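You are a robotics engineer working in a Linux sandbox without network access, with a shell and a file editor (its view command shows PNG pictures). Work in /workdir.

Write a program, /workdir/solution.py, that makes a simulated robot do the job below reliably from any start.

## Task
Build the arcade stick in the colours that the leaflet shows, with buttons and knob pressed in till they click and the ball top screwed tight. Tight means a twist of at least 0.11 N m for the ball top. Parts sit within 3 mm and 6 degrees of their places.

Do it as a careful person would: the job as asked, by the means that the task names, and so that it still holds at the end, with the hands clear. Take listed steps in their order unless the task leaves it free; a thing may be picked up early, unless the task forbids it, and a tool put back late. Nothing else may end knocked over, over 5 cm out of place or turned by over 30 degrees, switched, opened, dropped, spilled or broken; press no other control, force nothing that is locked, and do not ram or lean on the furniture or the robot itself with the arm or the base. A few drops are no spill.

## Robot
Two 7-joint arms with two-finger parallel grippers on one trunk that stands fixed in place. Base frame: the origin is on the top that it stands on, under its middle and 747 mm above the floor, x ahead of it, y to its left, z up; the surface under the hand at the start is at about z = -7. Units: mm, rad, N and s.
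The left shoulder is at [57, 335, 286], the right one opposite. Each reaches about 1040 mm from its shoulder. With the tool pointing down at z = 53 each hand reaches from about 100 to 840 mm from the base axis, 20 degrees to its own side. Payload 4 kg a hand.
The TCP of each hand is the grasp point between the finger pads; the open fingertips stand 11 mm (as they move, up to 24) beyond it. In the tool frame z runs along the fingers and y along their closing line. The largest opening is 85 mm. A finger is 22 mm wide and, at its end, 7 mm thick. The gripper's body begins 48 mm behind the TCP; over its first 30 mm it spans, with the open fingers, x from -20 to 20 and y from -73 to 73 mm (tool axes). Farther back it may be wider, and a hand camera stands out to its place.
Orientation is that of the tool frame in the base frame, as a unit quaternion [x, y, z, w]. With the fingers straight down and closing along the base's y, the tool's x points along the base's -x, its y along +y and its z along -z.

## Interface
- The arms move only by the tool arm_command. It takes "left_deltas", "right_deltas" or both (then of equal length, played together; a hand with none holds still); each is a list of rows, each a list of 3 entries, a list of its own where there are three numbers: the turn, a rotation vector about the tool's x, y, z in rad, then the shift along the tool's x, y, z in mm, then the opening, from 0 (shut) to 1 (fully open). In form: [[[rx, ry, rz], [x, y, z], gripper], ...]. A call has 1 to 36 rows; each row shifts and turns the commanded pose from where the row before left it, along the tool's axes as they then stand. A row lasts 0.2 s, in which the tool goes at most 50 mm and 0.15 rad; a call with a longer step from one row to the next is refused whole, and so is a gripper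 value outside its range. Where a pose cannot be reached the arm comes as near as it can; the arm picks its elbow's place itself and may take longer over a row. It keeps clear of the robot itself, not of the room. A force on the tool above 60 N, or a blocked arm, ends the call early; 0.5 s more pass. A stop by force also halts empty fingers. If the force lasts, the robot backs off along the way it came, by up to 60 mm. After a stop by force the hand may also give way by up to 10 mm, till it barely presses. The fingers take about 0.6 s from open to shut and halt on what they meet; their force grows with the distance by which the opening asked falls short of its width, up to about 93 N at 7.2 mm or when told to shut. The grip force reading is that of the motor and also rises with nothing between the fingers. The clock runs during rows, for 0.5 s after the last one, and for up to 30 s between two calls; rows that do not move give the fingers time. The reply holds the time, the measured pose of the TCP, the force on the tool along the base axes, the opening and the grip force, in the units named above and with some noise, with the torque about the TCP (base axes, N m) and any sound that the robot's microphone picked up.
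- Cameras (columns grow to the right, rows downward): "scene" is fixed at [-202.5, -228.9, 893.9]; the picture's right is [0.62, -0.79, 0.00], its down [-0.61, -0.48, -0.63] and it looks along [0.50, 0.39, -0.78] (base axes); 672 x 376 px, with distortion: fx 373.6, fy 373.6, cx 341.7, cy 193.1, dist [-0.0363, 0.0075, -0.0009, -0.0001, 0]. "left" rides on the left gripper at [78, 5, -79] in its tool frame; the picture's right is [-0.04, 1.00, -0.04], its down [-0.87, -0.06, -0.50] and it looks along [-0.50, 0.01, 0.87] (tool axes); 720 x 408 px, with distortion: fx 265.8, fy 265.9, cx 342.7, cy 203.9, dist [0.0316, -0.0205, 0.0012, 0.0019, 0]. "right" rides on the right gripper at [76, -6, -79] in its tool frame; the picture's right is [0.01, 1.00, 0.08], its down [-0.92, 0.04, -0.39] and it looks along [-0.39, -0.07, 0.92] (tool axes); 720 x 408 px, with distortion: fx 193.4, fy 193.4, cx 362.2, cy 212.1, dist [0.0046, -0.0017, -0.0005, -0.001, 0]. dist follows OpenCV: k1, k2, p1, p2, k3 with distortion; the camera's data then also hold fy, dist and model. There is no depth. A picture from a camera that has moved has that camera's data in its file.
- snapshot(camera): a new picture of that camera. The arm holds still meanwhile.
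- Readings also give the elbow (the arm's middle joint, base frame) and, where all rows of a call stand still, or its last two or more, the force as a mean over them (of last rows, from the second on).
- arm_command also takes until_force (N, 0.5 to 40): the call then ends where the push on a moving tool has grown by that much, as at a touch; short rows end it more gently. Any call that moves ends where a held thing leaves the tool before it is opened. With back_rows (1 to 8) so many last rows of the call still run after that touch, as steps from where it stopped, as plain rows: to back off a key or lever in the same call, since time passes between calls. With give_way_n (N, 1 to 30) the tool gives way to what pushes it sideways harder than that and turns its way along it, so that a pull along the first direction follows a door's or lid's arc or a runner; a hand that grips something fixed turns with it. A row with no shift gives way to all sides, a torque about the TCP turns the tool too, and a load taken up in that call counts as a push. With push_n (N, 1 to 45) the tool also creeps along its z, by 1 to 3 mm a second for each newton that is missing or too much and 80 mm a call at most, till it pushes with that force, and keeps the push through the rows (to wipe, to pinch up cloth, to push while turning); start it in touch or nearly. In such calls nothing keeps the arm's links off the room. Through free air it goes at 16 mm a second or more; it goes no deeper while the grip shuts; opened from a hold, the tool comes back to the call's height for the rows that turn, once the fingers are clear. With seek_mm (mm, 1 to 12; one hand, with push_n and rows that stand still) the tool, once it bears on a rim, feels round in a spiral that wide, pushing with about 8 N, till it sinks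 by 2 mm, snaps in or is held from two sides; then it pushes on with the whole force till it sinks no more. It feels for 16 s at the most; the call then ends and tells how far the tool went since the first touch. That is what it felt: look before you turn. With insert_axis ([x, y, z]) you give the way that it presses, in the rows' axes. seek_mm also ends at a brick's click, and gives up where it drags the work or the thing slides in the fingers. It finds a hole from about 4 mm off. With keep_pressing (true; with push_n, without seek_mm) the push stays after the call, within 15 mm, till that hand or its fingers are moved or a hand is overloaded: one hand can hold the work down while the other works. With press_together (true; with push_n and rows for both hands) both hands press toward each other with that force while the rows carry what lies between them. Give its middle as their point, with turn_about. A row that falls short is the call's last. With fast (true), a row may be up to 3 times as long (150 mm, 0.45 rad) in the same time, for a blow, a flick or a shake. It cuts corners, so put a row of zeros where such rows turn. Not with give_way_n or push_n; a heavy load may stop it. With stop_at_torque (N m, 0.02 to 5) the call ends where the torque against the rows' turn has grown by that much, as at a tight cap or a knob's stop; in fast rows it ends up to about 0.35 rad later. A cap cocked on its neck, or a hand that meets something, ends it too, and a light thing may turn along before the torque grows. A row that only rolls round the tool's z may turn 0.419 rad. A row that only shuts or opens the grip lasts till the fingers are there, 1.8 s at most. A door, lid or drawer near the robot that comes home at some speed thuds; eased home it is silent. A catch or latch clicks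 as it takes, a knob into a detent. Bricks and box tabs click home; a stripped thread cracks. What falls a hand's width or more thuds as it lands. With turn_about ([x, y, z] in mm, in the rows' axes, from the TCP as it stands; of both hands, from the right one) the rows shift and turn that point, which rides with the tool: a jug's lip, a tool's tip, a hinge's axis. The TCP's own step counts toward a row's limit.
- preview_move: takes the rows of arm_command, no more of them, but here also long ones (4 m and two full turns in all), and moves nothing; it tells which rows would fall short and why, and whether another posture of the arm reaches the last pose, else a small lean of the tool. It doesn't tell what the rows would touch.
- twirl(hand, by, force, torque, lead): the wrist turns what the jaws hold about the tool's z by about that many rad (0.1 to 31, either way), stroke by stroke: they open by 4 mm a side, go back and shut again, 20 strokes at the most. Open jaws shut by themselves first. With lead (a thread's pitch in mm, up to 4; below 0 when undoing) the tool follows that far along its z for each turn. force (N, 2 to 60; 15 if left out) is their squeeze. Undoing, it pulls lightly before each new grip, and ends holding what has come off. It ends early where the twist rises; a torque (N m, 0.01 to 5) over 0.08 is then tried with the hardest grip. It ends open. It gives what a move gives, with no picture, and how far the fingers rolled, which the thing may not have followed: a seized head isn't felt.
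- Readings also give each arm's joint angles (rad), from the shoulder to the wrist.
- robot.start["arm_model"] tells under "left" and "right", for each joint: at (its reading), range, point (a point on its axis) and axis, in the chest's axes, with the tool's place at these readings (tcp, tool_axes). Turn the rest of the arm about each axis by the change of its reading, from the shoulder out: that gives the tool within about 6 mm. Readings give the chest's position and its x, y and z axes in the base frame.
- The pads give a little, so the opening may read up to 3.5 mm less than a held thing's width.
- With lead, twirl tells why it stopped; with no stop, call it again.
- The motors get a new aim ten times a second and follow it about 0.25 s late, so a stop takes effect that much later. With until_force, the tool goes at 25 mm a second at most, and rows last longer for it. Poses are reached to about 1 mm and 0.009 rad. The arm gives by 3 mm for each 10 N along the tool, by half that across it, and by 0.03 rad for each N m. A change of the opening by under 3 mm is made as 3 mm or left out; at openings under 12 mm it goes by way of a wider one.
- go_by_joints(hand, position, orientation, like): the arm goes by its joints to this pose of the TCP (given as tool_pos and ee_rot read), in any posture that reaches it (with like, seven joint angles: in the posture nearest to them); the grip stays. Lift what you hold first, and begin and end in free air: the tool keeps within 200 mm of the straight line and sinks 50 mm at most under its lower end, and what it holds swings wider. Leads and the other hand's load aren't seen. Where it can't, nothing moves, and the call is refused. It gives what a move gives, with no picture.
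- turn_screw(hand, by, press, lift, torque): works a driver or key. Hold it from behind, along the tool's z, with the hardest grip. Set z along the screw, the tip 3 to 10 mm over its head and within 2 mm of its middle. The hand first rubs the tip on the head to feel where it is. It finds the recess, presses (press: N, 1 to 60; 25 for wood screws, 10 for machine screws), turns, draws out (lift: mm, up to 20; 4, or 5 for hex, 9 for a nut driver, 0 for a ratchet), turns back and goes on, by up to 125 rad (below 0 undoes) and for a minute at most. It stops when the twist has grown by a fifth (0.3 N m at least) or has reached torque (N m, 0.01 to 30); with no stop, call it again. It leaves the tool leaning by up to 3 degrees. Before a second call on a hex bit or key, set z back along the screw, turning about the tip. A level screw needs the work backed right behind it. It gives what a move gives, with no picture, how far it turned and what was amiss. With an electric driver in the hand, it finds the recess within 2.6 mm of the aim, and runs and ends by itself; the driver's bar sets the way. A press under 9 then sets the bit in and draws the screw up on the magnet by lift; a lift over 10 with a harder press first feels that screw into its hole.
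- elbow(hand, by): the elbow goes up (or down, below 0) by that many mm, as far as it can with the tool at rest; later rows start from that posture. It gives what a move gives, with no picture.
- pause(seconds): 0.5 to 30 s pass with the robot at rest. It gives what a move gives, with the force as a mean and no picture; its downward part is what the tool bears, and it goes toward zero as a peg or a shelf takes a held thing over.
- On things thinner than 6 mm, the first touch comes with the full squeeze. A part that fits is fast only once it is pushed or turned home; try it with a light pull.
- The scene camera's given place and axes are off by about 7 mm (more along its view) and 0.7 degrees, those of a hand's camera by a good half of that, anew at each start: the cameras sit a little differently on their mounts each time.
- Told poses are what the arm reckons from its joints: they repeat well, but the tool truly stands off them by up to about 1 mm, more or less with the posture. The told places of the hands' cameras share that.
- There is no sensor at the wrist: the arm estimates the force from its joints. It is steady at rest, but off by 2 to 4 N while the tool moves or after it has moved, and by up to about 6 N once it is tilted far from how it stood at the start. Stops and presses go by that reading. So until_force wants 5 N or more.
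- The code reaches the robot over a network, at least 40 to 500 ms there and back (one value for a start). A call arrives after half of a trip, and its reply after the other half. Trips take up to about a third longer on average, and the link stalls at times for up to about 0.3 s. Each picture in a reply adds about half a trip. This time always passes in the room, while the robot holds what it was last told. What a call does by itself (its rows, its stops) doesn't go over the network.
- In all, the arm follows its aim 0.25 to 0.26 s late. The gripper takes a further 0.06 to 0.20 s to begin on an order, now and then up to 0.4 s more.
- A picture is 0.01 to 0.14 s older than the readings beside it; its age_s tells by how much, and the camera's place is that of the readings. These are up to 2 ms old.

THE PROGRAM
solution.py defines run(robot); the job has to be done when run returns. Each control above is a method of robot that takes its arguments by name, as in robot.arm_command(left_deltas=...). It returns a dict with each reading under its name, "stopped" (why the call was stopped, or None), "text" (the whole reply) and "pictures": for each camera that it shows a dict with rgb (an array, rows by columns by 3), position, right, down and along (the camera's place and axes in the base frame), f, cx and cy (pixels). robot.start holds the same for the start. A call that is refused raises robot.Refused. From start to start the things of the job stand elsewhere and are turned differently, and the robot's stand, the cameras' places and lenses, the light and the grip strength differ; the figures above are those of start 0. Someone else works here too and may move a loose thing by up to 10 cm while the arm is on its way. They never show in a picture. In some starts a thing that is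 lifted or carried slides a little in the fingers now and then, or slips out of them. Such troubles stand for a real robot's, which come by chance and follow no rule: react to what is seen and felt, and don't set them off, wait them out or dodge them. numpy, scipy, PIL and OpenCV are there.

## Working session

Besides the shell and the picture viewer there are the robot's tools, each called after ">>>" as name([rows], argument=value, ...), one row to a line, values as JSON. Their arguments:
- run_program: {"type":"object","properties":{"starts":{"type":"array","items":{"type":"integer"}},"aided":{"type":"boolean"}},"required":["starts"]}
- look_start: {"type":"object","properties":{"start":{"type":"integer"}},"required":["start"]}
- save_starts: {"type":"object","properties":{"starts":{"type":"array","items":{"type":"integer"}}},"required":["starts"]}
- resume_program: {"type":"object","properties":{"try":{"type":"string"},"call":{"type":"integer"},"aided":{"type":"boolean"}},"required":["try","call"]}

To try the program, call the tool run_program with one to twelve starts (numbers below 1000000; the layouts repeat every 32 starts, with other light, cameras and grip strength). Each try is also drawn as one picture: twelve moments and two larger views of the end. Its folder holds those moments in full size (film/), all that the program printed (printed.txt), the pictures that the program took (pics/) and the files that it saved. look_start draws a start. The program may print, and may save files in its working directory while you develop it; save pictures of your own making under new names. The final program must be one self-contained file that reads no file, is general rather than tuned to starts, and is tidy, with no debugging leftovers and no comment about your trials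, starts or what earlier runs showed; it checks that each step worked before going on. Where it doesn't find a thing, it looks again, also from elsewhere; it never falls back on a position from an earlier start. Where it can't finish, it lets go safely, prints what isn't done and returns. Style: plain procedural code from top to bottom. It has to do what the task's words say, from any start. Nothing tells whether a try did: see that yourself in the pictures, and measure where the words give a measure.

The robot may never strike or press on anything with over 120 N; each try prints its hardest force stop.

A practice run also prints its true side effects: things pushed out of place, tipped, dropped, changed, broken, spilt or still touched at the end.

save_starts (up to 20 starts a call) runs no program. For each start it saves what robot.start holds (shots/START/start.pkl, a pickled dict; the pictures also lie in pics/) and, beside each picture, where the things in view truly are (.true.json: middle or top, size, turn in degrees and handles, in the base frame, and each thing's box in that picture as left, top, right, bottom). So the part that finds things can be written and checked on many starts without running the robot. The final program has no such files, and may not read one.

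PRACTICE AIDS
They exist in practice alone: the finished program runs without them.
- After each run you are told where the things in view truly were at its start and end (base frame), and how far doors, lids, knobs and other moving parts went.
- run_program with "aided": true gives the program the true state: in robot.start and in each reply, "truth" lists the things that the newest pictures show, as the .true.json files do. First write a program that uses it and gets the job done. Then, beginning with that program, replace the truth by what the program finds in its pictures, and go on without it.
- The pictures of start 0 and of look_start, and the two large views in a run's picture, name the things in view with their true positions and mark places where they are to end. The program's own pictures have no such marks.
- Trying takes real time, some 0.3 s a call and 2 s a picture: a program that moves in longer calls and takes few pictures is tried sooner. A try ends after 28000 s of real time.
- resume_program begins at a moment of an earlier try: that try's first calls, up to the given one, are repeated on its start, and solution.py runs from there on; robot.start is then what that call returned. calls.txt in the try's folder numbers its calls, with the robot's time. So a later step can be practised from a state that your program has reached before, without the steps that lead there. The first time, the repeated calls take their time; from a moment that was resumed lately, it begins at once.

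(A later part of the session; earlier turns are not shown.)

```bash
cd /workdir && cat src/80_survey.py src/82_finding.py src/83_strays.py
```

```text
# ---------------------------------------------------------------- taking stock

def glance(job, hand, nod):
    """A view outward with the arm drawn in, which is safe before anything of the room is known."""
    travel(job, hand, np.array([bearing(hand, job["aim"][hand][0]), -0.3, 0, 1.95, 0, nod, 0]) * JOINT_SIGNS[hand])
    return look(job, hand)


def find_leaflet(job):
    fits = [spot_leaflet(view, job["table"]) for view in job["views"]]
    for hand, nod in [(hand, nod) for nod in (1.0, 0.75) for hand in HANDS]:
        if max(match for _, match in fits) > 0.82:
            break
        job["views"].append(glance(job, hand, nod))
        fits.append(spot_leaflet(job["views"][-1], job["table"]))
    leaflet, match = max(fits, key=lambda fit: fit[1])
    if match < 0.65:
        raise Setback("the leaflet was not found")
    job["leaflet"] = leaflet


def survey(job, distance=380.0, turn=0.0):
    """Views of the whole table in front of the leaflet, each taken by the nearer arm."""
    leaflet, targets, views = job["leaflet"], [], []
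    for spot in grid([-90, -340], [560, 300, 40, -220, -440], [0]).reshape(-1, 3):
        target = np.maximum(leaflet[:3] + about(Z, leaflet[3]) @ spot, [130, -np.inf, -np.inf])
        if all(length(target - earlier) > 150 for earlier in targets):
            targets.append(target)
    for hand in sorted(HANDS, key=lambda hand: hand != job["working"]):
        own = [target for target in targets if nearer_hand(target) == hand]
        for target in sorted(own, key=lambda target: bearing(hand, target), reverse=(hand == "left") == bool(views)):
            views += look_at(job, hand, target, distance, leaflet[3] + turn)
    return views


def find_case(job, views):
    """The pose of the case on which most of the views agree."""
    poses = [sight_case(view, job["table"] + CASE_HEIGHT, job["built"]) for view in views]
    poses = np.array([pose for pose in poses if pose is not None])
    if not len(poses):
        raise Setback("the case was not found")
    apart = length(poses[:, None, :2] - poses[:, :2]) + 100 * abs(wrap(poses[:, None, 3] - poses[:, 3]))
    return poses[np.minimum(apart, 30).sum(axis=1).argmin()]


def feel_panel(job, hand):
    """The panel's height by a light touch on a bare spot, or None."""
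    for _ in range(3):
        spot = on_case(job["case"], BARE_SPOT)
        way = try_ways(job, ways_to(job, hand, spot + UP * 6, touch_point, 0, fixed_blocks(job), rise=60))
        if way is None:
            break
        if follow_case(job, look(job, hand)) and length(on_case(job["case"], BARE_SPOT) - spot) < 8:
            shift(job, hand, -UP * 54, opening=0, until_force=8)
            touched = shift(job, hand, -UP * 24, step=1.2, until_force=6)
            above = (tool_pose(job["readings"], hand)[0] - way["offset"] - spot)[Z]
            shift(job, hand, UP * 70)
            set_fingers(job, hand, FULL_OPENING)
            if touched and abs(above) < 12:
                return spot[Z] + above
        check_case(job, hand)
    return None


def sightings_of_case(job, hand):
    """Views of the empty case from near and far and from all sides, each with the pose that it shows."""
    sightings = []
    for aside, turn, distance, pitch in ((0, -2.0, 200, 0.0), (0, -0.7, 270, 0.5), (-190, 0, 310, 0.2),
                                         (190, 0, 310, 0.2), (0, 0.7, 190, 0.3), (0, 2.0, 230, 0.0)):
        target = job["case"][:3] + about(Z, job["leaflet"][3])[:, Y] * aside
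        for view in look_at(job, hand, target, distance, bearing(hand, job["case"]) + turn, pitch):
            seen = sight_case(view, job["case"][Z], ())
            if seen is not None:
                sightings.append((view, seen))
                job["case"] = seen
    return sightings


def calibrate_camera(job, hand):
    """Measures the case, and on it how the hand's camera truly sits; again if the case was moved meanwhile."""
    for _ in range(4):
        sightings = sightings_of_case(job, hand)
        case, trim, worst = calibrate(sightings) if len(sightings) > 2 else (None, None, np.inf)
        if worst < 0.8:
            job["case"], job["trims"][hand] = case, trim
            case, job["trims"][hand], _ = calibrate(sightings, feel_panel(job, hand))
            job["case"] = np.r_[job["case"][:2], case[Z], job["case"][3], case[4]]
            job["table"] = case[Z] - CASE_HEIGHT * case[4]
            return
    raise Setback("the case could not be measured")


def read_steps(job):
    """The leaflet's steps, with the colours of its drawing."""
    drawing = on_leaflet(job["leaflet"], DRAWING_MIDDLE[None])[0]
    readings = []
    for hand, turn in [(hand, turn) for turn in (0, 0.5) for hand in (job["working"], other(job["working"]))]:
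        for view in look_at(job, hand, drawing + UP * 25, 240, job["leaflet"][3] + turn, 0.8):
            leaflet, match = refine_leaflet([view], refine_leaflet([view], job["leaflet"], 4)[0], 2)
            if match > 0.7:
                readings.append(read_colours(view, leaflet))
        if readings and readings[-1][1] > 0.4:
            break
    if not readings:
        raise Setback("the leaflet could not be read")
    colours = max(readings, key=lambda reading: reading[1])[0]
    buttons = list(zip(range(len(HOLES)), colours, HOLE_SHAPES, HOLES))
    knob, *stick = [(shape, COLOURS[shape][0], shape, POST if shape == "knob" else SHAFT)
                    for shape in ("knob", "sleeve", "washer", "ball")]
    return [dict(zip(("place", "colour", "shape", "spot"), step)) for step in buttons[:6] + [knob] + buttons[6:] + stick]


def follow_case(job, view):
    """Updates the pose of the case, which may have been moved, from one view. Returns whether the view shows it."""
    case = track_case(view, job["case"], job["built"])
    if case is None:
        rough = spot_case(view, job["case"][Z])
        if rough is not None:
            case = track_case(view, np.r_[rough[:4], job["case"][4]], job["built"])
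    if case is not None:
        job["case"] = case
    return case is not None


def check_case(job, hand):
    """A view of the whole case, wherever it now stands."""
    for distance, turn in ((280, 0), (330, 1), (400, -1)):
        for view in look_at(job, hand, job["case"][:3], distance, bearing(hand, job["case"]) + turn):
            if follow_case(job, view):
                return view
    raise Setback("the case is out of sight")


def unscreened(job, spots, eyes):
    """Whether nothing large stands between each spot and its eye."""
    screens = trunk_blocks() + room_blocks(job)[1:2] + case_blocks(job["case"], job["built"])[:1]
    return leeway(np.linspace(spots, eyes, 40, axis=1)[:, 1:], 1, screens).min(axis=1) > 0


def in_full_view(job, part, eyes):
    """Whether nothing large hides the part's lower half from each of the eyes."""
    return unscreened(job, np.r_[middle_of(part)[:2], max(lowest(part), part["floor"]) + 3], eyes)


def view_quality(job, view, spots):
    """How steeply the view looks down on each spot; 0 where it does not show it."""
    pixels = project(view, spots[:, None] + 20 * circle(8) @ np.eye(2, 3))
    shown = (in_sight(view, pixels).mean(axis=1) > 0.8) & unscreened(job, spots, view["eye"])
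    return shown * unit(view["eye"] - spots)[:, Z]


def confirm_part(part, views):
    """The part as several views together show it; their parallax tells whether it stands on the rack."""
    fits = [fit_part(view, part, 8) for view in views]
    feet, matches = np.array([fit["foot"] for fit in fits]), np.array([fit["match"] for fit in fits])
    rays = np.array([view["eye"] for view in views]) - feet
    weights = np.maximum(matches, 0.01) ** 4
    options = []
    for rise, doubt in ((0, 0), (RACK_HEIGHT, 2)):
        foot = np.average(feet + rise * rays / rays[:, Z:], axis=0, weights=weights)
        options.append((np.average(length(feet + rise * rays / rays[:, Z:] - foot) ** 2, weights=weights) + doubt, foot))
    spread, foot = min(options, key=lambda option: option[0])
    return dict(part, foot=foot, match=(np.sort(matches)[-3:].sum() + 0.15) / (min(len(fits), 3) + 0.3) - spread / 100)


def find_parts(job, views):
    """All that looks like a part of the kit in these views; one thing may pass for several shapes."""
    scale, table, found = job["case"][4], job["table"], []
    for view in views:
        spots = blobs(view, table + 17)
        qualities = np.array([view_quality(job, each, spots) for each in views]) if len(spots) else np.zeros((0, 0))
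        for spot, quality in zip(spots, qualities.T):
            best_views = [views[index] for index in np.argsort(-quality)[:4] if quality[index] > 0.5]
            if any(view is each for each in best_views[:2]):
                for shape in PROFILES:
                    foot = np.r_[spot[:2], table + WASHER_PERCH * scale * (shape == "washer")]
                    part = fit_part(view, new_part(None, shape, scale, foot), 14)
                    if part["match"] > 0.4:
                        part = confirm_part(part, best_views)
                        doubt = max(0.9 - quality.max(), 0) / 2 + max(length(spot - job["case"][:3]) - 500, 0) / 1000
                        found.append(dict(part, match=part["match"] - doubt))
    return [part for shape in PROFILES for part in distinct([part for part in found if part["shape"] == shape])
            if part["match"] > 0.3]


def take_stock(job, views):
    """Replaces what is known of the loose parts wherever the views show the table well."""
    def well_shown(part):
        return any(view_quality(job, view, middle_of(part)[None])[0] > 0.8 for view in views)

    kept = [part for part in job["parts"] if not well_shown(part)]
    job["parts"] = kept + [part for part in find_parts(job, views) if not any(overlap(part, old) for old in kept)]


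def forget(job, part):
    job["parts"] = [each for each in job["parts"] if not overlap(each, part)]


def kind(item):
    return item["colour"], item["shape"]


def stock(job, least=0.45):
    """The parts that match at least so well, once the things seen are shared out among the steps still to do."""
    kinds = [kind(step) for step in job["steps"] if step["place"] not in job["built"]]
    guises = [{kind(part): part for part in job["parts"] if overlap(part, thing)} for thing in distinct(job["parts"])]
    matches = np.array([[guise[each]["match"] if each in guise else 0 for guise in guises] for each in kinds])
    rows, columns = linear_sum_assignment(np.maximum(matches - 0.45, 0), maximize=True)
    return [guises[j][kinds[i]] for i, j in zip(rows, columns) if matches[i, j] > least]


# ---------------------------------------------------------------- finding a part that has gone astray

def off_case(case, spot):
    """How far a spot lies outside the outline of the case."""
    return (abs((spot - case[:3]) @ about(Z, case[3]))[:2] - CASE_HALF * case[4]).max()


def resting(part, axis):
    part = turned(part, axis)
    return moved(part, UP * (part["floor"] - lowest(part)))


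def fit_place(views, part, reach, lift=0.0):
    """The part shifted by up to reach, and up or down by up to lift, to where the views together show it best."""
    across, upward = np.linspace(-reach, reach, 9), np.unique(np.linspace(-lift, lift, 7))
    shifts = grid(across, across, upward).reshape(-1, 3)
    outlines = [project(view, silhouette(part, view["eye"]) + shifts[:, None]) for view in views]
    match, strength = np.mean([edge_support(view, outline) for view, outline in zip(views, outlines)], axis=0)
    return dict(moved(part, shifts[strength.argmax()]), match=match[strength.argmax()], strength=strength.max())


def sharpness(view, part):
    """How much stronger than any edge just inside or outside it the edge under the part's outline is, up to 1."""
    outline = silhouette(part, view["eye"])
    points = outline + unit(outline - outline.mean(axis=0)) * np.array([0, -4, -2.5, 2.5, 4])[:, None, None]
    slopes = np.sqrt(sample(view["slopes"], project(view, points)) @ [1, 0, 1] + 1e-3)
    return (slopes[0] / slopes.max(axis=0)).mean()


def judged(views, part):
    """The part with its match marked down as far as the views are few or do not bear out its colour and size."""
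    borne_out = np.mean([colour_match(view, part, part["colour"]) * sharpness(view, part) for view in views])
    return dict(part, match=part["match"] * borne_out - 0.1 / len(views) ** 2)


def shade_at(case, views, spot, radius, height):
    """How bright the darkest of the views shows what is over a spot of the panel, as a share of the panel around it."""
    shares = [1.0]
    for view in views:
        inside = project(view, on_case(case, spot + radius * circle(12), height))
        around = project(view, on_case(case, spot + 18.5 * circle(12), 1))
        if in_sight(view, around).all():
            inside, around = (sample(view["rgb"], pixels).max(axis=-1) for pixels in (inside, around))
            shares.append(inside.mean() / (np.percentile(around, 70) + 1))
    return min(shares)


def is_empty(case, views, shape, spot):
    """Whether a seat is plainly empty: the inside of the case is darker than a button, and the bare shaft is bright."""
    if shape in HOLE_SHAPES:
        return shade_at(case, views, spot, 6, 1) < 0.21
    return shape == "sleeve" and shade_at(case, views, spot, 3, 17) > 0.55


def seated(job, step):
    """The step's part as it looks in its seat before it is pressed or screwed home."""
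    case = job["case"]
    part = new_part(*kind(step), case[4], on_case(case, step["spot"], LOOSE[step["shape"]]), case[Z])
    if step["shape"] == "sleeve":
        part["profile"] = np.vstack([[COLLAR_RADIUS * case[4], 0], part["profile"]])
    return part


def is_seated(job, step, part):
    off = part["foot"] - seated(job, step)["foot"]
    return upright(part) and length(off[:2]) < (5 if step["shape"] == "washer" else 3.5) and off[Z] < 12


def plausible(job, part, taken):
    """Whether a stray part can have got to where this one is, which must be none of the taken spots."""
    spot, last = middle_of(part), job["last seen"]
    within_reach = off_area(job, spot) < 110 or (last is not None and length((spot - last["foot"])[:2]) < 160)
    return (within_reach and (off_case(job["case"], spot) < 6) == (part["floor"] > job["table"])
            and length((taken - spot)[:, :2]).min() > min(10, part["height"])
            and leeway(np.r_[spot[:2], 3][None], 0, trunk_blocks()).min() > 0)


def suspects(job, views, step, known):
    """All that may be a part of the step's kind, in a seat or in any pose elsewhere, but for known things."""
    def best_views(part):
        quality = np.array([view_quality(job, view, part["foot"][None] + UP * part["height"])[0] for view in views])
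        return [views[index] for index in np.argsort(-quality)[:3] if quality[index] > 0.5]

    case, starts, found = job["case"], [], []
    holes = [place for place, shape in enumerate(HOLE_SHAPES)
             if shape == step["shape"] and place not in job["built"] and not is_empty(case, views, shape, HOLES[place])]
    taken = np.vstack([on_case(case, [*np.delete(HOLES, holes, axis=0), SHAFT]), *map(middle_of, known)])
    for view, floor in [(view, floor) for view in views for floor in (job["table"], case[Z])]:
        model = new_part(*kind(step), case[4], UP * floor, floor)
        for spot in np.vstack([blobs(view, middle_of(model)[Z], colour) for colour in (None, step["colour"])]):
            part = moved(model, spot - middle_of(model))
            if (plausible(job, part, taken) and colour_match(view, part, step["colour"]) > 0.5
                    and all(length(part["foot"] - earlier["foot"]) > 9 for earlier in starts)):
                starts.append(part)
    axes = [UP, *leaning([90], 8)[:4]] if LYING_TILT[step["shape"]] else [UP]
    for start, shown in [(start, best_views(start)) for start in starts]:
        if shown:
            fits = [fit_place(shown, fit_place(shown, resting(start, axis), 10), 2.5, 6) for axis in axes]
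            part = judged(shown, max(fits, key=lambda fit: fit["strength"]))
            if part["match"] > 0.2 and plausible(job, part, taken):
                found.append(part)
    for spot in HOLES[holes] if step["shape"] in HOLE_SHAPES else [step["spot"]]:
        part = seated(job, dict(step, spot=spot))
        shown = best_views(part)
        if shown and not is_empty(case, views, step["shape"], spot) and not any(overlap(part, each) for each in known):
            part = judged(shown, fit_place(shown, part, 1.5))
            if part["match"] > 0.5:
                found.append(part)
    return distinct(found)


def close_views(job, part):
    """Slanting views of a part from three sides and one from above, as near as the open fingers allow."""
    middle, blocks, ways, views = middle_of(part), fixed_blocks(job, but=part), [], []
    for hand, gap in [(hand, gap) for hand in HANDS for gap in (55, 85, 130)]:
        for way in ways_to(job, hand, middle, lambda _: UP * gap, FULL_OPENING, blocks):
            sight = way["offset"] + way["axes"] @ job["eyes"][hand]
            ways.append(dict(way, sight=sight, cost=way["cost"] + gap / 40))
    eyes = middle + np.reshape([way["sight"] for way in ways], (-1, 3))
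    ways = [way for way, sighted in zip(ways, in_full_view(job, part, eyes)) if sighted]
    for side in (*leaning([55], 3), UP):
        way = try_ways(job, ways, lambda way: 10 * (1 - unit(way["sight"]) @ side))
        if way:
            views.append(look(job, way["hand"]))
            ways = [each for each in ways
                    if each["hand"] == way["hand"] and unit(each["sight"]) @ unit(way["sight"]) < 0.93]
    return views


def bore_evidence(views, knob):
    """How clearly the views show a dark bore in the knob's foot; below 0 if they show that there is none."""
    middle, evidence = middle_of(knob), 0
    for view in views:
        body = middle + (silhouette(knob, view["eye"]) - middle) * 0.6
        shade = sample(view["rgb"], project(view, np.vstack([knob["foot"], body]))).max(axis=-1)
        darkness = max(1 - shade[0] / (np.median(shade[1:]) + 1), 0)
        evidence += np.clip(-3 * knob["axis"] @ unit(view["eye"] - knob["foot"]) - 0.6, 0, 1) * (darkness - 0.45)
    return evidence


def ball_axis(views, ball, expected):
    """The axis of the ball, whose bore shows as a dark spot. Out of sight, it is as expected or right underneath."""
    middle, axes, evidence, exposure = middle_of(ball), leaning(np.arange(45, 181, 3), 120), 0, 0.1
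    feet = middle - axes * ball["height"] / 2
    for view in views:
        shade, size = view["rgb"].mean(axis=-1) + 1, int(8 * view["focal"][0] / length(view["eye"] - middle)) | 1
        darkness = 1 - shade / cv2.morphologyEx(shade, cv2.MORPH_CLOSE, np.ones((size, size)))
        facing = np.maximum(-(axes * unit(view["eye"] - feet)).sum(axis=-1), 0)
        evidence, exposure = evidence + facing * sample(darkness, project(view, feet)), exposure + facing
    if (evidence / exposure).max() > 0.3:
        return axes[(evidence / exposure).argmax()]
    return expected if 0.1 < expected[Z] < 0.82 else UP


def fit_pose(views, part, expected):
    """The pose that best explains close views of a part. A pose at rest, and the expected axis, are favoured."""
    def refit(start, reach):
        fit = fit_place(views, fit_place(views, start, reach, reach), reach / 5, reach / 5)
        tilt = np.degrees(np.arccos(np.clip(fit["axis"][Z], -1, 1)))
        at_rest = min(tilt, 180 - tilt, abs(tilt - LYING_TILT[part["shape"]])) < 1
        bore = bore_evidence(views, fit) if part["shape"] == "knob" else 0
        return dict(fit, merit=fit["strength"] * (1 + 0.03 * at_rest + 0.04 * fit["axis"] @ expected + 0.2 * bore))

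    def best(fits):
        return max(fits, key=lambda fit: fit["merit"])

    if part["shape"] == "ball":
        part = refit(turned(part, UP), 8)
        return turned(part, ball_axis(views, part, expected))
    if part["shape"] == "washer":
        return best(refit(turned(part, axis), 8) for axis in (UP, *leaning([12], 6), *leaning([30, 50, 70], 12)))
    lying = LYING_TILT[part["shape"]]
    axes = [UP, *leaning([45, lying], 12)] + [-UP, *leaning([135], 8)] * (part["shape"] != "sleeve")
    fits = sorted((refit(turned(part, axis), 7) for axis in axes), key=lambda fit: -fit["merit"])[:4]
    axes = leaning([lying, 20, 32, 44, 56, 68, 105, 120, 135, 150], 36)
    return best(fits + [refit(turned(fit, axis), 2) for fit in fits for axis in axes[axes @ fit["axis"] > 0.955]])


def searches(job, spot):
    """Sets of views in ever wider circles: around the spot if there is one, all along the case, and of the table."""
    if spot is None:
        yield job["views"]
    else:
        yield [view for turn in (-1.5, 0, 1.5) for view in look_near(job, spot, 290, turn, 0.6)]
    sides = on_case(job["case"], circle(4) * (CASE_HALF + 45), -CASE_HEIGHT)
    yield [view for side in sides for view in look_near(job, side, 270, 0, 0.25)]
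    yield survey(job, 340, 0.7)
    yield survey(job, 440, -0.9)


def search(job, step):
    """The part of the step's kind that is not accounted for, with its pose, or None."""
    known = stock(job, SURE_MATCH) + job["given up"]
    last, examined = job["last seen"], []
    for views in searches(job, None if last is None else np.r_[last["foot"][:2], job["table"]]):
        if views is not job["views"]:
            for view in views:
                follow_case(job, view)
            take_stock(job, views)
            job["views"] = (job["views"] + views)[-16:]
        for suspect in suspects(job, views, step, known + examined)[:2]:
            job["last seen"] = suspect
            close = close_views(job, suspect)
            if close:
                expected = last["axis"] if last and overlap(suspect, last) else np.zeros(3)
                examined.append(judged(close, fit_pose(close, suspect, expected)))
                if examined[-1]["match"] > 0.46:
                    return examined[-1]
        job["last seen"] = last
    return max((part for part in examined if part["match"] > 0.3), key=match_of, default=None)
```

```bash
cd /workdir && cat src/84_planning.py src/99_run.py; ls src dev
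```

```text
# ---------------------------------------------------------------- picking up and setting down

def on_its_head(part):
    return part["axis"][Z] < -0.35


def stem_width(part):
    return 2 * (part["profile"][1, 0] if part["shape"] in HOLE_SHAPES else part["radius"])


def grip_spot(part):
    height = part["scale"] * GRIP_HEIGHT[part["shape"]]
    spot = part["foot"] + part["axis"] * (part["height"] - height if on_its_head(part) else height)
    return np.r_[spot[:2], max(spot[Z], part["floor"] + 2)]


def blocks_around_seat(job, step, but=None):
    """The obstacles other than the step's own post, shaft or part."""
    seat = on_case(job["case"], step["spot"])
    return [each for each in fixed_blocks(job, but) if length((each["middle"] - seat)[:2]) > 10]


def ways_to_pick(job, hand, part, grips):
    """The ways of gripping a part across its axis or, if it lies, from end to end.

    Those are dearer in which the camera does not see it, and those that have already failed.
    A stray washer is too thin for the ends of the pads: it takes the corners of slanting fingers.
    """
    def surcharge(way, sighted):
        failed = [tried["axes"][:, Y] for tried in job["tried"] if length(way["spot"] - tried["spot"]) < 15]
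        return 2 * (not sighted) + 6 * sum(abs(way["axes"][:, Y] @ line) > 0.98 for line in failed)

    flat = part["shape"] == "washer" and astray(part)
    grips, pitches = ([CORNER_GRIP], PITCHES[PITCHES > 0.6]) if flat else (grips, PITCHES)
    across = np.arctan2(part["axis"][Y], part["axis"][X]) + np.array([0, np.pi])
    holds_on = [(grip_spot(part), 2 * part["radius"], across)]
    if abs(part["axis"][Z]) > 0.97 or part["shape"] == "ball":
        holds_on.append((grip_spot(part), 2 * part["radius"], HEADINGS + job["case"][3]))
    elif abs(part["axis"][Z]) < 0.3:
        askew = np.add.outer(across, np.radians([-18, 0, 18])).ravel()
        holds_on += [(part["foot"] + 11 * part["axis"], 2 * part["radius"], askew),
                     (middle_of(part), part["height"], askew + np.pi / 2)]
    ways, blocks = [], fixed_blocks(job, but=part)
    for (spot, width, headings), grip in [(hold, grip) for hold in holds_on for grip in grips]:
        for way in ways_to(job, hand, spot, lambda pitch: grip_point(pitch, *grip), width + 12, blocks, PICK_RISE,
                           pitches, headings):
            ways.append(dict(way, part=part, spot=spot, width=width, shallow=grip[1], cost=way["cost"] + any(grip)))
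    eyes = np.reshape([way["spot"] + way["offset"] + way["axes"] @ job["eyes"][hand] for way in ways], (-1, 3))
    return [dict(way, sighted=sighted, cost=way["cost"] + surcharge(way, sighted))
            for way, sighted in zip(ways, in_full_view(job, part, eyes + UP * PICK_RISE))]


def ways_to_place(job, hand, part, step, **choices):
    """The ways of putting the part into the step's seat; the camera should be over the panel rather than beside it."""
    case, led = job["case"], ENTRY[part["shape"]][1] - 2
    spot = on_case(case, step["spot"], led + GRIP_HEIGHT[part["shape"]])
    blocks = blocks_around_seat(job, step, part)
    ways = ways_to(job, hand, spot, grip_point, 2 * part["radius"] + 8, blocks, HOVER - led, **choices)
    inward = (on_case(case, HOLES.mean(axis=0)) - spot) * [1, 1, 0]
    return [dict(way, cost=way["cost"] + (length(inward) - inward @ about(Z, way["heading"])[:, X]) / 120)
            for way in ways]


def ways_to_transfer(job, step, parts, grips):
    """The ways of taking one of the upright parts such that the same grip can put it in."""
    ways = []
    for hand in HANDS:
        placings = sorted(ways_to_place(job, hand, parts[0], step), key=lambda way: -way["cost"])
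        place_costs = {way["pitch"]: way["cost"] for way in placings}
        ways += [dict(way, cost=way["cost"] + place_costs[way["pitch"]]) for part in parts if upright(part)
                 for way in ways_to_pick(job, hand, part, grips) if way["pitch"] in place_costs]
    return ways


def tilt_cost(axis_in_hand, pitches):
    """The cost of the least tilt with which a held part can be set down at one of these pitches."""
    return 10 * np.arccos(np.clip((tool_axes(0.0, pitches) @ axis_in_hand)[..., Z].max(), -1, 1))


def in_hand(job, hand):
    """The held part where it now is."""
    tcp, axes = tool_pose(job["readings"], hand)
    held = job["held"][hand]
    return dict(held, foot=tcp + axes @ held["foot"], axis=axes @ held["axis"])


def holds(job, hand):
    return job["readings"][hand + "_width"] > job["opening"][hand] + 0.8


def pick(job, way):
    """From the top of the way, takes a close look at its part, grips it and lifts it."""
    hand, part = way["hand"], way["part"]
    forget(job, part)
    job["last seen"] = dict(part, axis=np.zeros(3))
    seen = fit_part(look(job, hand), part, 7 if upright(part) else 2) if way["sighted"] else part
    if seen["match"] < min(0.45, 0.7 * part["match"]):
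        if not astray(part):
            raise Setback("the part is not where it was")
        seen = part
    job["tried"].append(way)
    target = way["spot"] + way["offset"] + seen["foot"] - part["foot"]
    if not move(job, hand, target + UP * 30, opening=way["width"] + 12):
        shift(job, hand, target - UP * way["shallow"] - tool_pose(job["readings"], hand)[0], until_force=8)
    if tool_pose(job["readings"], hand)[0][Z] > target[Z] + 2.5:
        raise Setback("the fingers met something beside the part")
    stem = min(stem_width(part), way["width"])
    set_fingers(job, hand, (stem if on_its_head(part) else way["width"]) - SQUEEZE[part["shape"]])
    width = job["readings"][hand + "_width"] + 0.5
    if not holds(job, hand) or width > way["width"] + (2.2 if upright(part) else 5):
        raise Setback("the fingers did not close on the part")
    if upright(part) and abs(width - stem) + 1.5 < abs(width - way["width"]):
        seen = turned(seen, -UP)
    tcp, axes = tool_pose(job["readings"], hand)
    middle = (middle_of(seen) - tcp) @ axes * [1, 0, 1]
    job["held"][hand] = turned(dict(moved(seen, middle - middle_of(seen)), floor=-np.inf), seen["axis"] @ axes)
    if shift(job, hand, UP * PICK_RISE, step=25) or not holds(job, hand):
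        raise Setback("the part did not come up")
    job["tried"].clear()


def let_go(job, hand, rise):
    job["last seen"], job["held"][hand] = in_hand(job, hand), None
    set_fingers(job, hand, job["readings"][hand + "_width"] + 7.5)
    shift(job, hand, UP * rise, step=20)


def bare_spots(job, hand):
    """The most open spots of the work area."""
    spots = grid(np.arange(0, 800, 20), np.arange(-800, 800, 20), [job["table"]]).reshape(-1, 3)
    spots = spots[off_area(job, spots) < -10]
    blocks = [dict(each, berth=130) for each in fixed_blocks(job) if each["middle"][Z] > job["table"] - 400]
    room = leeway(spots[:, None] + UP * 10, 0, blocks).min(axis=1)
    clutter = np.full(len(spots), 30.0)
    around = np.multiply.outer(np.arange(4, 46, 3), circle(24) @ np.eye(2, 3)).reshape(-1, 3)
    for view in job["views"]:
        slopes = np.sqrt(sample(view["slopes"], project(view, spots[:, None] + around)) @ [1, 0, 1])
        clutter = np.where(view_quality(job, view, spots + UP * 5) > 0.6,
                           np.minimum(clutter, np.percentile(slopes, 96, axis=1)), clutter)
    merit = room - clutter / 25 - abs(length((spots - SHOULDERS[hand])[:, :2]) - 450) / 700
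    chosen = []
    for spot in spots[np.argsort(-merit)]:
        if len(chosen) < 6 and all(length(spot - earlier) > 70 for earlier in chosen):
            chosen.append(spot)
    return chosen


def set_down(job, hand):
    """Puts the held part on a bare spot of the table, as nearly upright as the hand can."""
    held, ways, blocks = job["held"][hand], [], fixed_blocks(job)

    def base(pitches):
        downward = -tool_axes(0.0, pitches)[:, Z]
        depth = ((part_rings(held, 32).reshape(-1, 3) - middle_of(held)) @ downward.T).max(axis=0)
        return middle_of(held) + downward * depth[:, None]

    for rank, spot in enumerate(bare_spots(job, hand)):
        ways += [dict(way, spot=spot, cost=way["cost"] + 0.4 * rank) for way in
                 ways_to(job, hand, spot + UP * 3, base, 2 * held["radius"] + 8, blocks, PICK_RISE)]
    way = go(job, ways, lambda way: tilt_cost(held["axis"], way["pitch"]))
    if not move(job, hand, way["spot"] + way["offset"] + UP * 8, until_force=8):
        shift(job, hand, -UP * 9, step=1.5, until_force=5)
    let_go(job, hand, PICK_RISE)


# ---------------------------------------------------------------- fitting the parts

def come_over_seat(job, step, find_ways):
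    """Takes a hand to the top of a way to the seat, following the case if it is moved. Returns the way and a view."""
    for _ in range(4):
        way, seat = go(job, find_ways()), on_case(job["case"], step["spot"])
        view = look(job, way["hand"])
        if not follow_case(job, view):
            check_case(job, way["hand"])
            go(job, [way])
        if length(on_case(job["case"], step["spot"]) - seat) < 8:
            return way, view
    raise Setback("the hand could not be brought over the seat")


def insert(job, hand, step):
    """Lowers the held part into its seat, feeling for it if it meets the rim. Returns whether it went in."""
    meet, led, free = (on_case(job["case"], step["spot"], height) for height in ENTRY[step["shape"]])

    def foot():
        return in_hand(job, hand)["foot"]

    if shift(job, hand, meet + UP * 5 - foot(), until_force=8):
        return False
    shift(job, hand, free - foot(), step=1.2, until_force=7)
    if foot()[Z] > led[Z] and holds(job, hand):
        feel_down(job, hand)
    return foot()[Z] < led[Z] and holds(job, hand)


def put_in(job, hand, step, pitch):
    """Carries the held part over its seat, sees how it sits in the fingers, and leaves it in the seat.

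    A knob or ball that will not go on is taken to have its bore elsewhere, so that it is set down on another side.
    """
    for _ in range(3):
        _, view = come_over_seat(job, step, lambda: ways_to_place(job, hand, in_hand(job, hand), step, pitches=[pitch]))
        part = in_hand(job, hand)
        seen = fit_part(view, part, 4)
        if seen["match"] > 0.5:
            job["held"][hand] = moved(job["held"][hand], 0.7 * (seen["foot"] - part["foot"]) @ view["tool"][1])
        if insert(job, hand, step):
            return let_go(job, hand, 55)
        if not holds(job, hand) or shift(job, hand, UP * HOVER):
            break
    if step["shape"] in ("knob", "ball"):
        job["held"][hand] = turned(job["held"][hand], -job["held"][hand]["axis"])
    raise Setback("the part did not go into its seat")


def press_home(job, step):
    """Presses on the part with the shut fingertips, harder and harder, until it clicks."""
    def top():
        return on_case(job["case"], step["spot"], HOME[step["shape"]] + PROFILES[step["shape"]][-1][1])

    way, _ = come_over_seat(job, step, lambda: [way for hand in HANDS for way in ways_to(
        job, hand, top() + UP * 3, touch_point, 0, blocks_around_seat(job, step), rise=45)])
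    hand, target = way["hand"], top() + way["offset"]
    move(job, hand, target + UP * 16, opening=0, step=8)
    move(job, hand, target - UP * 20, step=2, until_force=30)
    while "snap" not in job["heard"] and job["readings"][hand + "_force"][Z] < 50:
        if tool_pose(job["readings"], hand)[0][Z] < target[Z] - 7 or job["aim"][hand][0][Z] < target[Z] - 25:
            break
        if shift(job, hand, -UP * 1.5):
            break
    move(job, hand, target + UP * 20)
    move(job, hand, target + UP * 60, opening=FULL_OPENING)
    if "snap" not in job["heard"]:
        raise Setback("the part did not click")


def slide_down(job, step):
    """Runs two fingers down beside the sleeve, so that the washer cannot stay caught on it."""
    def end():
        return on_case(job["case"], SHAFT, 10)

    way, _ = come_over_seat(job, step, lambda: [way for hand in HANDS for way in ways_to(
        job, hand, end(), touch_point, 20, blocks_around_seat(job, step), rise=50, pitches=[-0.1, 0.0, 0.1])])
    hand, target = way["hand"], end() + way["offset"]
    move(job, hand, target + UP * 42, opening=20)
    if move(job, hand, target, step=1.2, until_force=7):
        feel_down(job, hand)
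    move(job, hand, target + UP * 62)


def check_seated(job, step):
    """Looks at the seat from two sides to see that the part is in it."""
    views = [view for turn in (-0.9, 0.9) for view in look_near(job, middle_of(seated(job, step)), 200, turn, -0.35)]
    views = [view for view in views if follow_case(job, view)]
    if not views or judged(views, fit_place(views, seated(job, step), 2.5, 2))["match"] < 0.5:
        raise Setback("the part is not in its seat")


def twists_tight(job, hand):
    """Turns the ball on a little with the hardest grip. Returns whether it bore a twist well over tight."""
    def twist_after(angle):
        roll(job, hand, angle)
        return job["readings"][hand + "_wrist_torque"][Z]

    roll(job, hand, -(joints_of(job, hand) * JOINT_SIGNS[hand])[6])
    idle = np.mean([twist_after(0.025) for _ in range(3)])
    set_fingers(job, hand, 0)
    twists = [0.0]
    while len(twists) < 12 and min(twists[-2:]) < PROOF_TWIST:
        twists.append(twist_after(0.025) - idle)
    set_fingers(job, hand, 52)
    return min(twists[-2:]) >= PROOF_TWIST


def screw_tight(job, step):
    """Runs the ball top down its thread and tightens it."""
    def middle():
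        return on_case(job["case"], SHAFT, LOOSE["ball"] + GRIP_HEIGHT["ball"])

    way, _ = come_over_seat(job, step, lambda: [way for hand in HANDS for way in ways_to(
        job, hand, middle(), grip_point, 50, blocks_around_seat(job, step), rise=45, pitches=[0.0])])
    hand, tight = way["hand"], False
    if move(job, hand, middle() + way["offset"], opening=50, until_force=8):
        raise Setback("the fingers did not get around the ball")
    for _ in range(7):
        reply = job["robot"].twirl(hand=hand, by=20, force=20, torque=0.08, lead=1.0)
        stopped = take_reply(job, hand, reply)
        job["aim"][hand], job["opening"][hand] = tool_pose(reply, hand), min(reply[hand + "_width"], FULL_OPENING)
        tight = stopped and twists_tight(job, hand)
        if tight:
            break
    shift(job, hand, UP * 70)
    if not tight:
        raise Setback("the ball did not come tight")


# ---------------------------------------------------------------- the job

def start_job(robot):
    """All that the program keeps track of."""
    start = robot.start
    views = [make_view(start["pictures"][hand or "scene"], start, hand) for hand in (*HANDS, None)]
    return {"robot": robot, "readings": start, "heard": "", "working": None,
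            "aim": {hand: tool_pose(start, hand) for hand in HANDS}, "trail": {hand: [] for hand in HANDS},
            "opening": dict.fromkeys(HANDS, FULL_OPENING), "held": dict.fromkeys(HANDS),
            "eyes": {view["hand"]: (view["eye"] - view["tool"][0]) @ view["tool"][1] for view in views[:2]},
            "trims": dict.fromkeys(HANDS, np.zeros(6)), "views": views,
            "table": -5.0, "leaflet": None, "case": None, "area": np.zeros((1, 3)), "parts": [],
            "last seen": None, "tried": [], "given up": [], "steps": [], "built": []}


def prepare(job):
    """Finds the leaflet, the case and the parts, and reads the steps."""
    find_leaflet(job)
    job["views"] += survey(job)
    job["case"] = find_case(job, job["views"])
    for hand in (job["working"], other(job["working"])):
        calibrate_camera(job, hand)
    job["steps"] = read_steps(job)
    job["views"] = [trimmed(view, job["trims"][view["hand"]]) for view in job["views"] if view["hand"]]
    take_stock(job, job["views"])
    ends = on_leaflet(job["leaflet"], np.array([[LEAFLET_SPAN[0] - 150, 0], [LEAFLET_SPAN[1] + 150, 0]]))
    corners = [*ends, *SHOULDERS.values(), *(part["foot"] for part in stock(job, SURE_MATCH))]
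    job["area"] = ConvexHull(np.array(corners)[:, :2]).equations


def back_off(job):
    """After a setback, takes the working hand up, and puts down on the table what it still holds."""
    hand = job["working"]
    if job["held"][hand] and not holds(job, hand):
        job["last seen"], job["held"][hand] = dict(in_hand(job, hand), axis=np.zeros(3)), None
    if not job["held"][hand]:
        set_fingers(job, hand, min(job["readings"][hand + "_width"] + 12, FULL_OPENING))
    shift(job, hand, UP * max(job["table"] + 170 - job["aim"][hand][0][Z], 0), step=20)
    if job["held"][hand]:
        set_down(job, hand)
    set_fingers(job, hand, FULL_OPENING)


def bring(job, step, parts):
    """Puts one of the parts into the seat, or else where it can be gripped for that. Returns whether it is in."""
    grips = ((0.0, 0.0), *TIGHT_GRIPS)
    direct = (try_ways(job, ways_to_transfer(job, step, parts, grips[:1]))
              or try_ways(job, ways_to_transfer(job, step, parts, grips[1:])))
    way = direct or go(job, [way for hand in HANDS for part in parts for way in ways_to_pick(job, hand, part, grips)],
                       lambda way: tilt_cost(way["part"]["axis"] @ way["axes"], PITCHES))
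    pick(job, way)
    if direct and upright(in_hand(job, way["hand"])):
        put_in(job, way["hand"], step, way["pitch"])
        return True
    return False


def finish(job, step):
    """Makes the part fast that has been put into its seat."""
    if step["shape"] == "washer":
        slide_down(job, step)
    if step["shape"] in ("small", "large", "knob"):
        press_home(job, step)
    else:
        check_seated(job, step)
    if step["shape"] == "ball":
        screw_tight(job, step)
    job["built"].append(step["place"])


def do_step(job, step):
    """Fits the step's part, whatever befalls it on the way. What stays where it is for four tries is given up."""
    def suitable(parts):
        return [part for part in parts if kind(part) == kind(step)]

    job["last seen"], job["heard"], parts, strays, misses = None, "", suitable(stock(job)), [], 0
    for attempt in range(18):
        try:
            if attempt:
                back_off(job)
                if step["shape"] == "washer":
                    slide_down(job, step)
            if len(strays) > 3 and all(length(stray["foot"] - strays[-1]["foot"]) < 30 for stray in strays[-4:]):
                job["given up"].append(strays.pop())
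            if attempt or not parts:
                stray = search(job, step)
                strays += [stray] if stray else []
                parts = [stray] if stray else suitable(stock(job, SURE_MATCH))
                misses += not parts
            if misses > 1:
                break
            if parts and (is_seated(job, step, parts[0]) or bring(job, step, parts)):
                return finish(job, step)
        except Setback as setback:
            print(f"{name_of(step)}: {setback}")
    raise Setback(f"the {name_of(step)} could not be fitted")


def name_of(step):
    name = f"{step['colour']} {step['shape']}"
    return f"{name} button for hole {step['place'] + 1}" if step["shape"] in HOLE_SHAPES else name


def run(robot):
    job = start_job(robot)
    try:
        prepare(job)
        for step in job["steps"]:
            do_step(job, step)
    except (Setback, robot.Refused) as setback:
        print("Stopped:", setback)
    try:
        if job["working"]:
            back_off(job)
            park(job, job["working"])
    except (Setback, robot.Refused) as setback:
        print("Stopped:", setback)
    undone = [name_of(step) for step in job["steps"] if step["place"] not in job["built"]]
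    print("Not done: " + (", ".join(undone) or "everything") if undone or not job["steps"] else "The stick is built.")
dev:
a.png
b.png
base.py
build.sh
c.png
cal0.pkl
cal_0.pkl
cal_12.pkl
cal_15.pkl
cal_2.pkl
cal_25.pkl
cal_9.pkl
drops.py
e.py
ed.py
ed2.py
exp_drop.py
exp_flat.py
exp_lib.py
exp_tail.py
fake.py
hov.pkl
ins.py
leaf.pkl
load.py
logrun.py
measure_case.py
measure_parts.py
o0.txt
o1.txt
resume.sh
scenes0.png
scenes16.png
scenes24.png
scenes8.png
src_013
src_016
src_020
step.sh
sum.py
survey.py
t.py
t1.py
t2.py
t3.py
t4.py
tail.py
traced.txt
x0.npy

src:
10_kit.py
20_geometry.py
30_case.py
40_leaflet.py
50_parts.py
60_arms.py
70_moves.py
80_survey.py
82_finding.py
83_strays.py
84_planning.py
99_run.py
```

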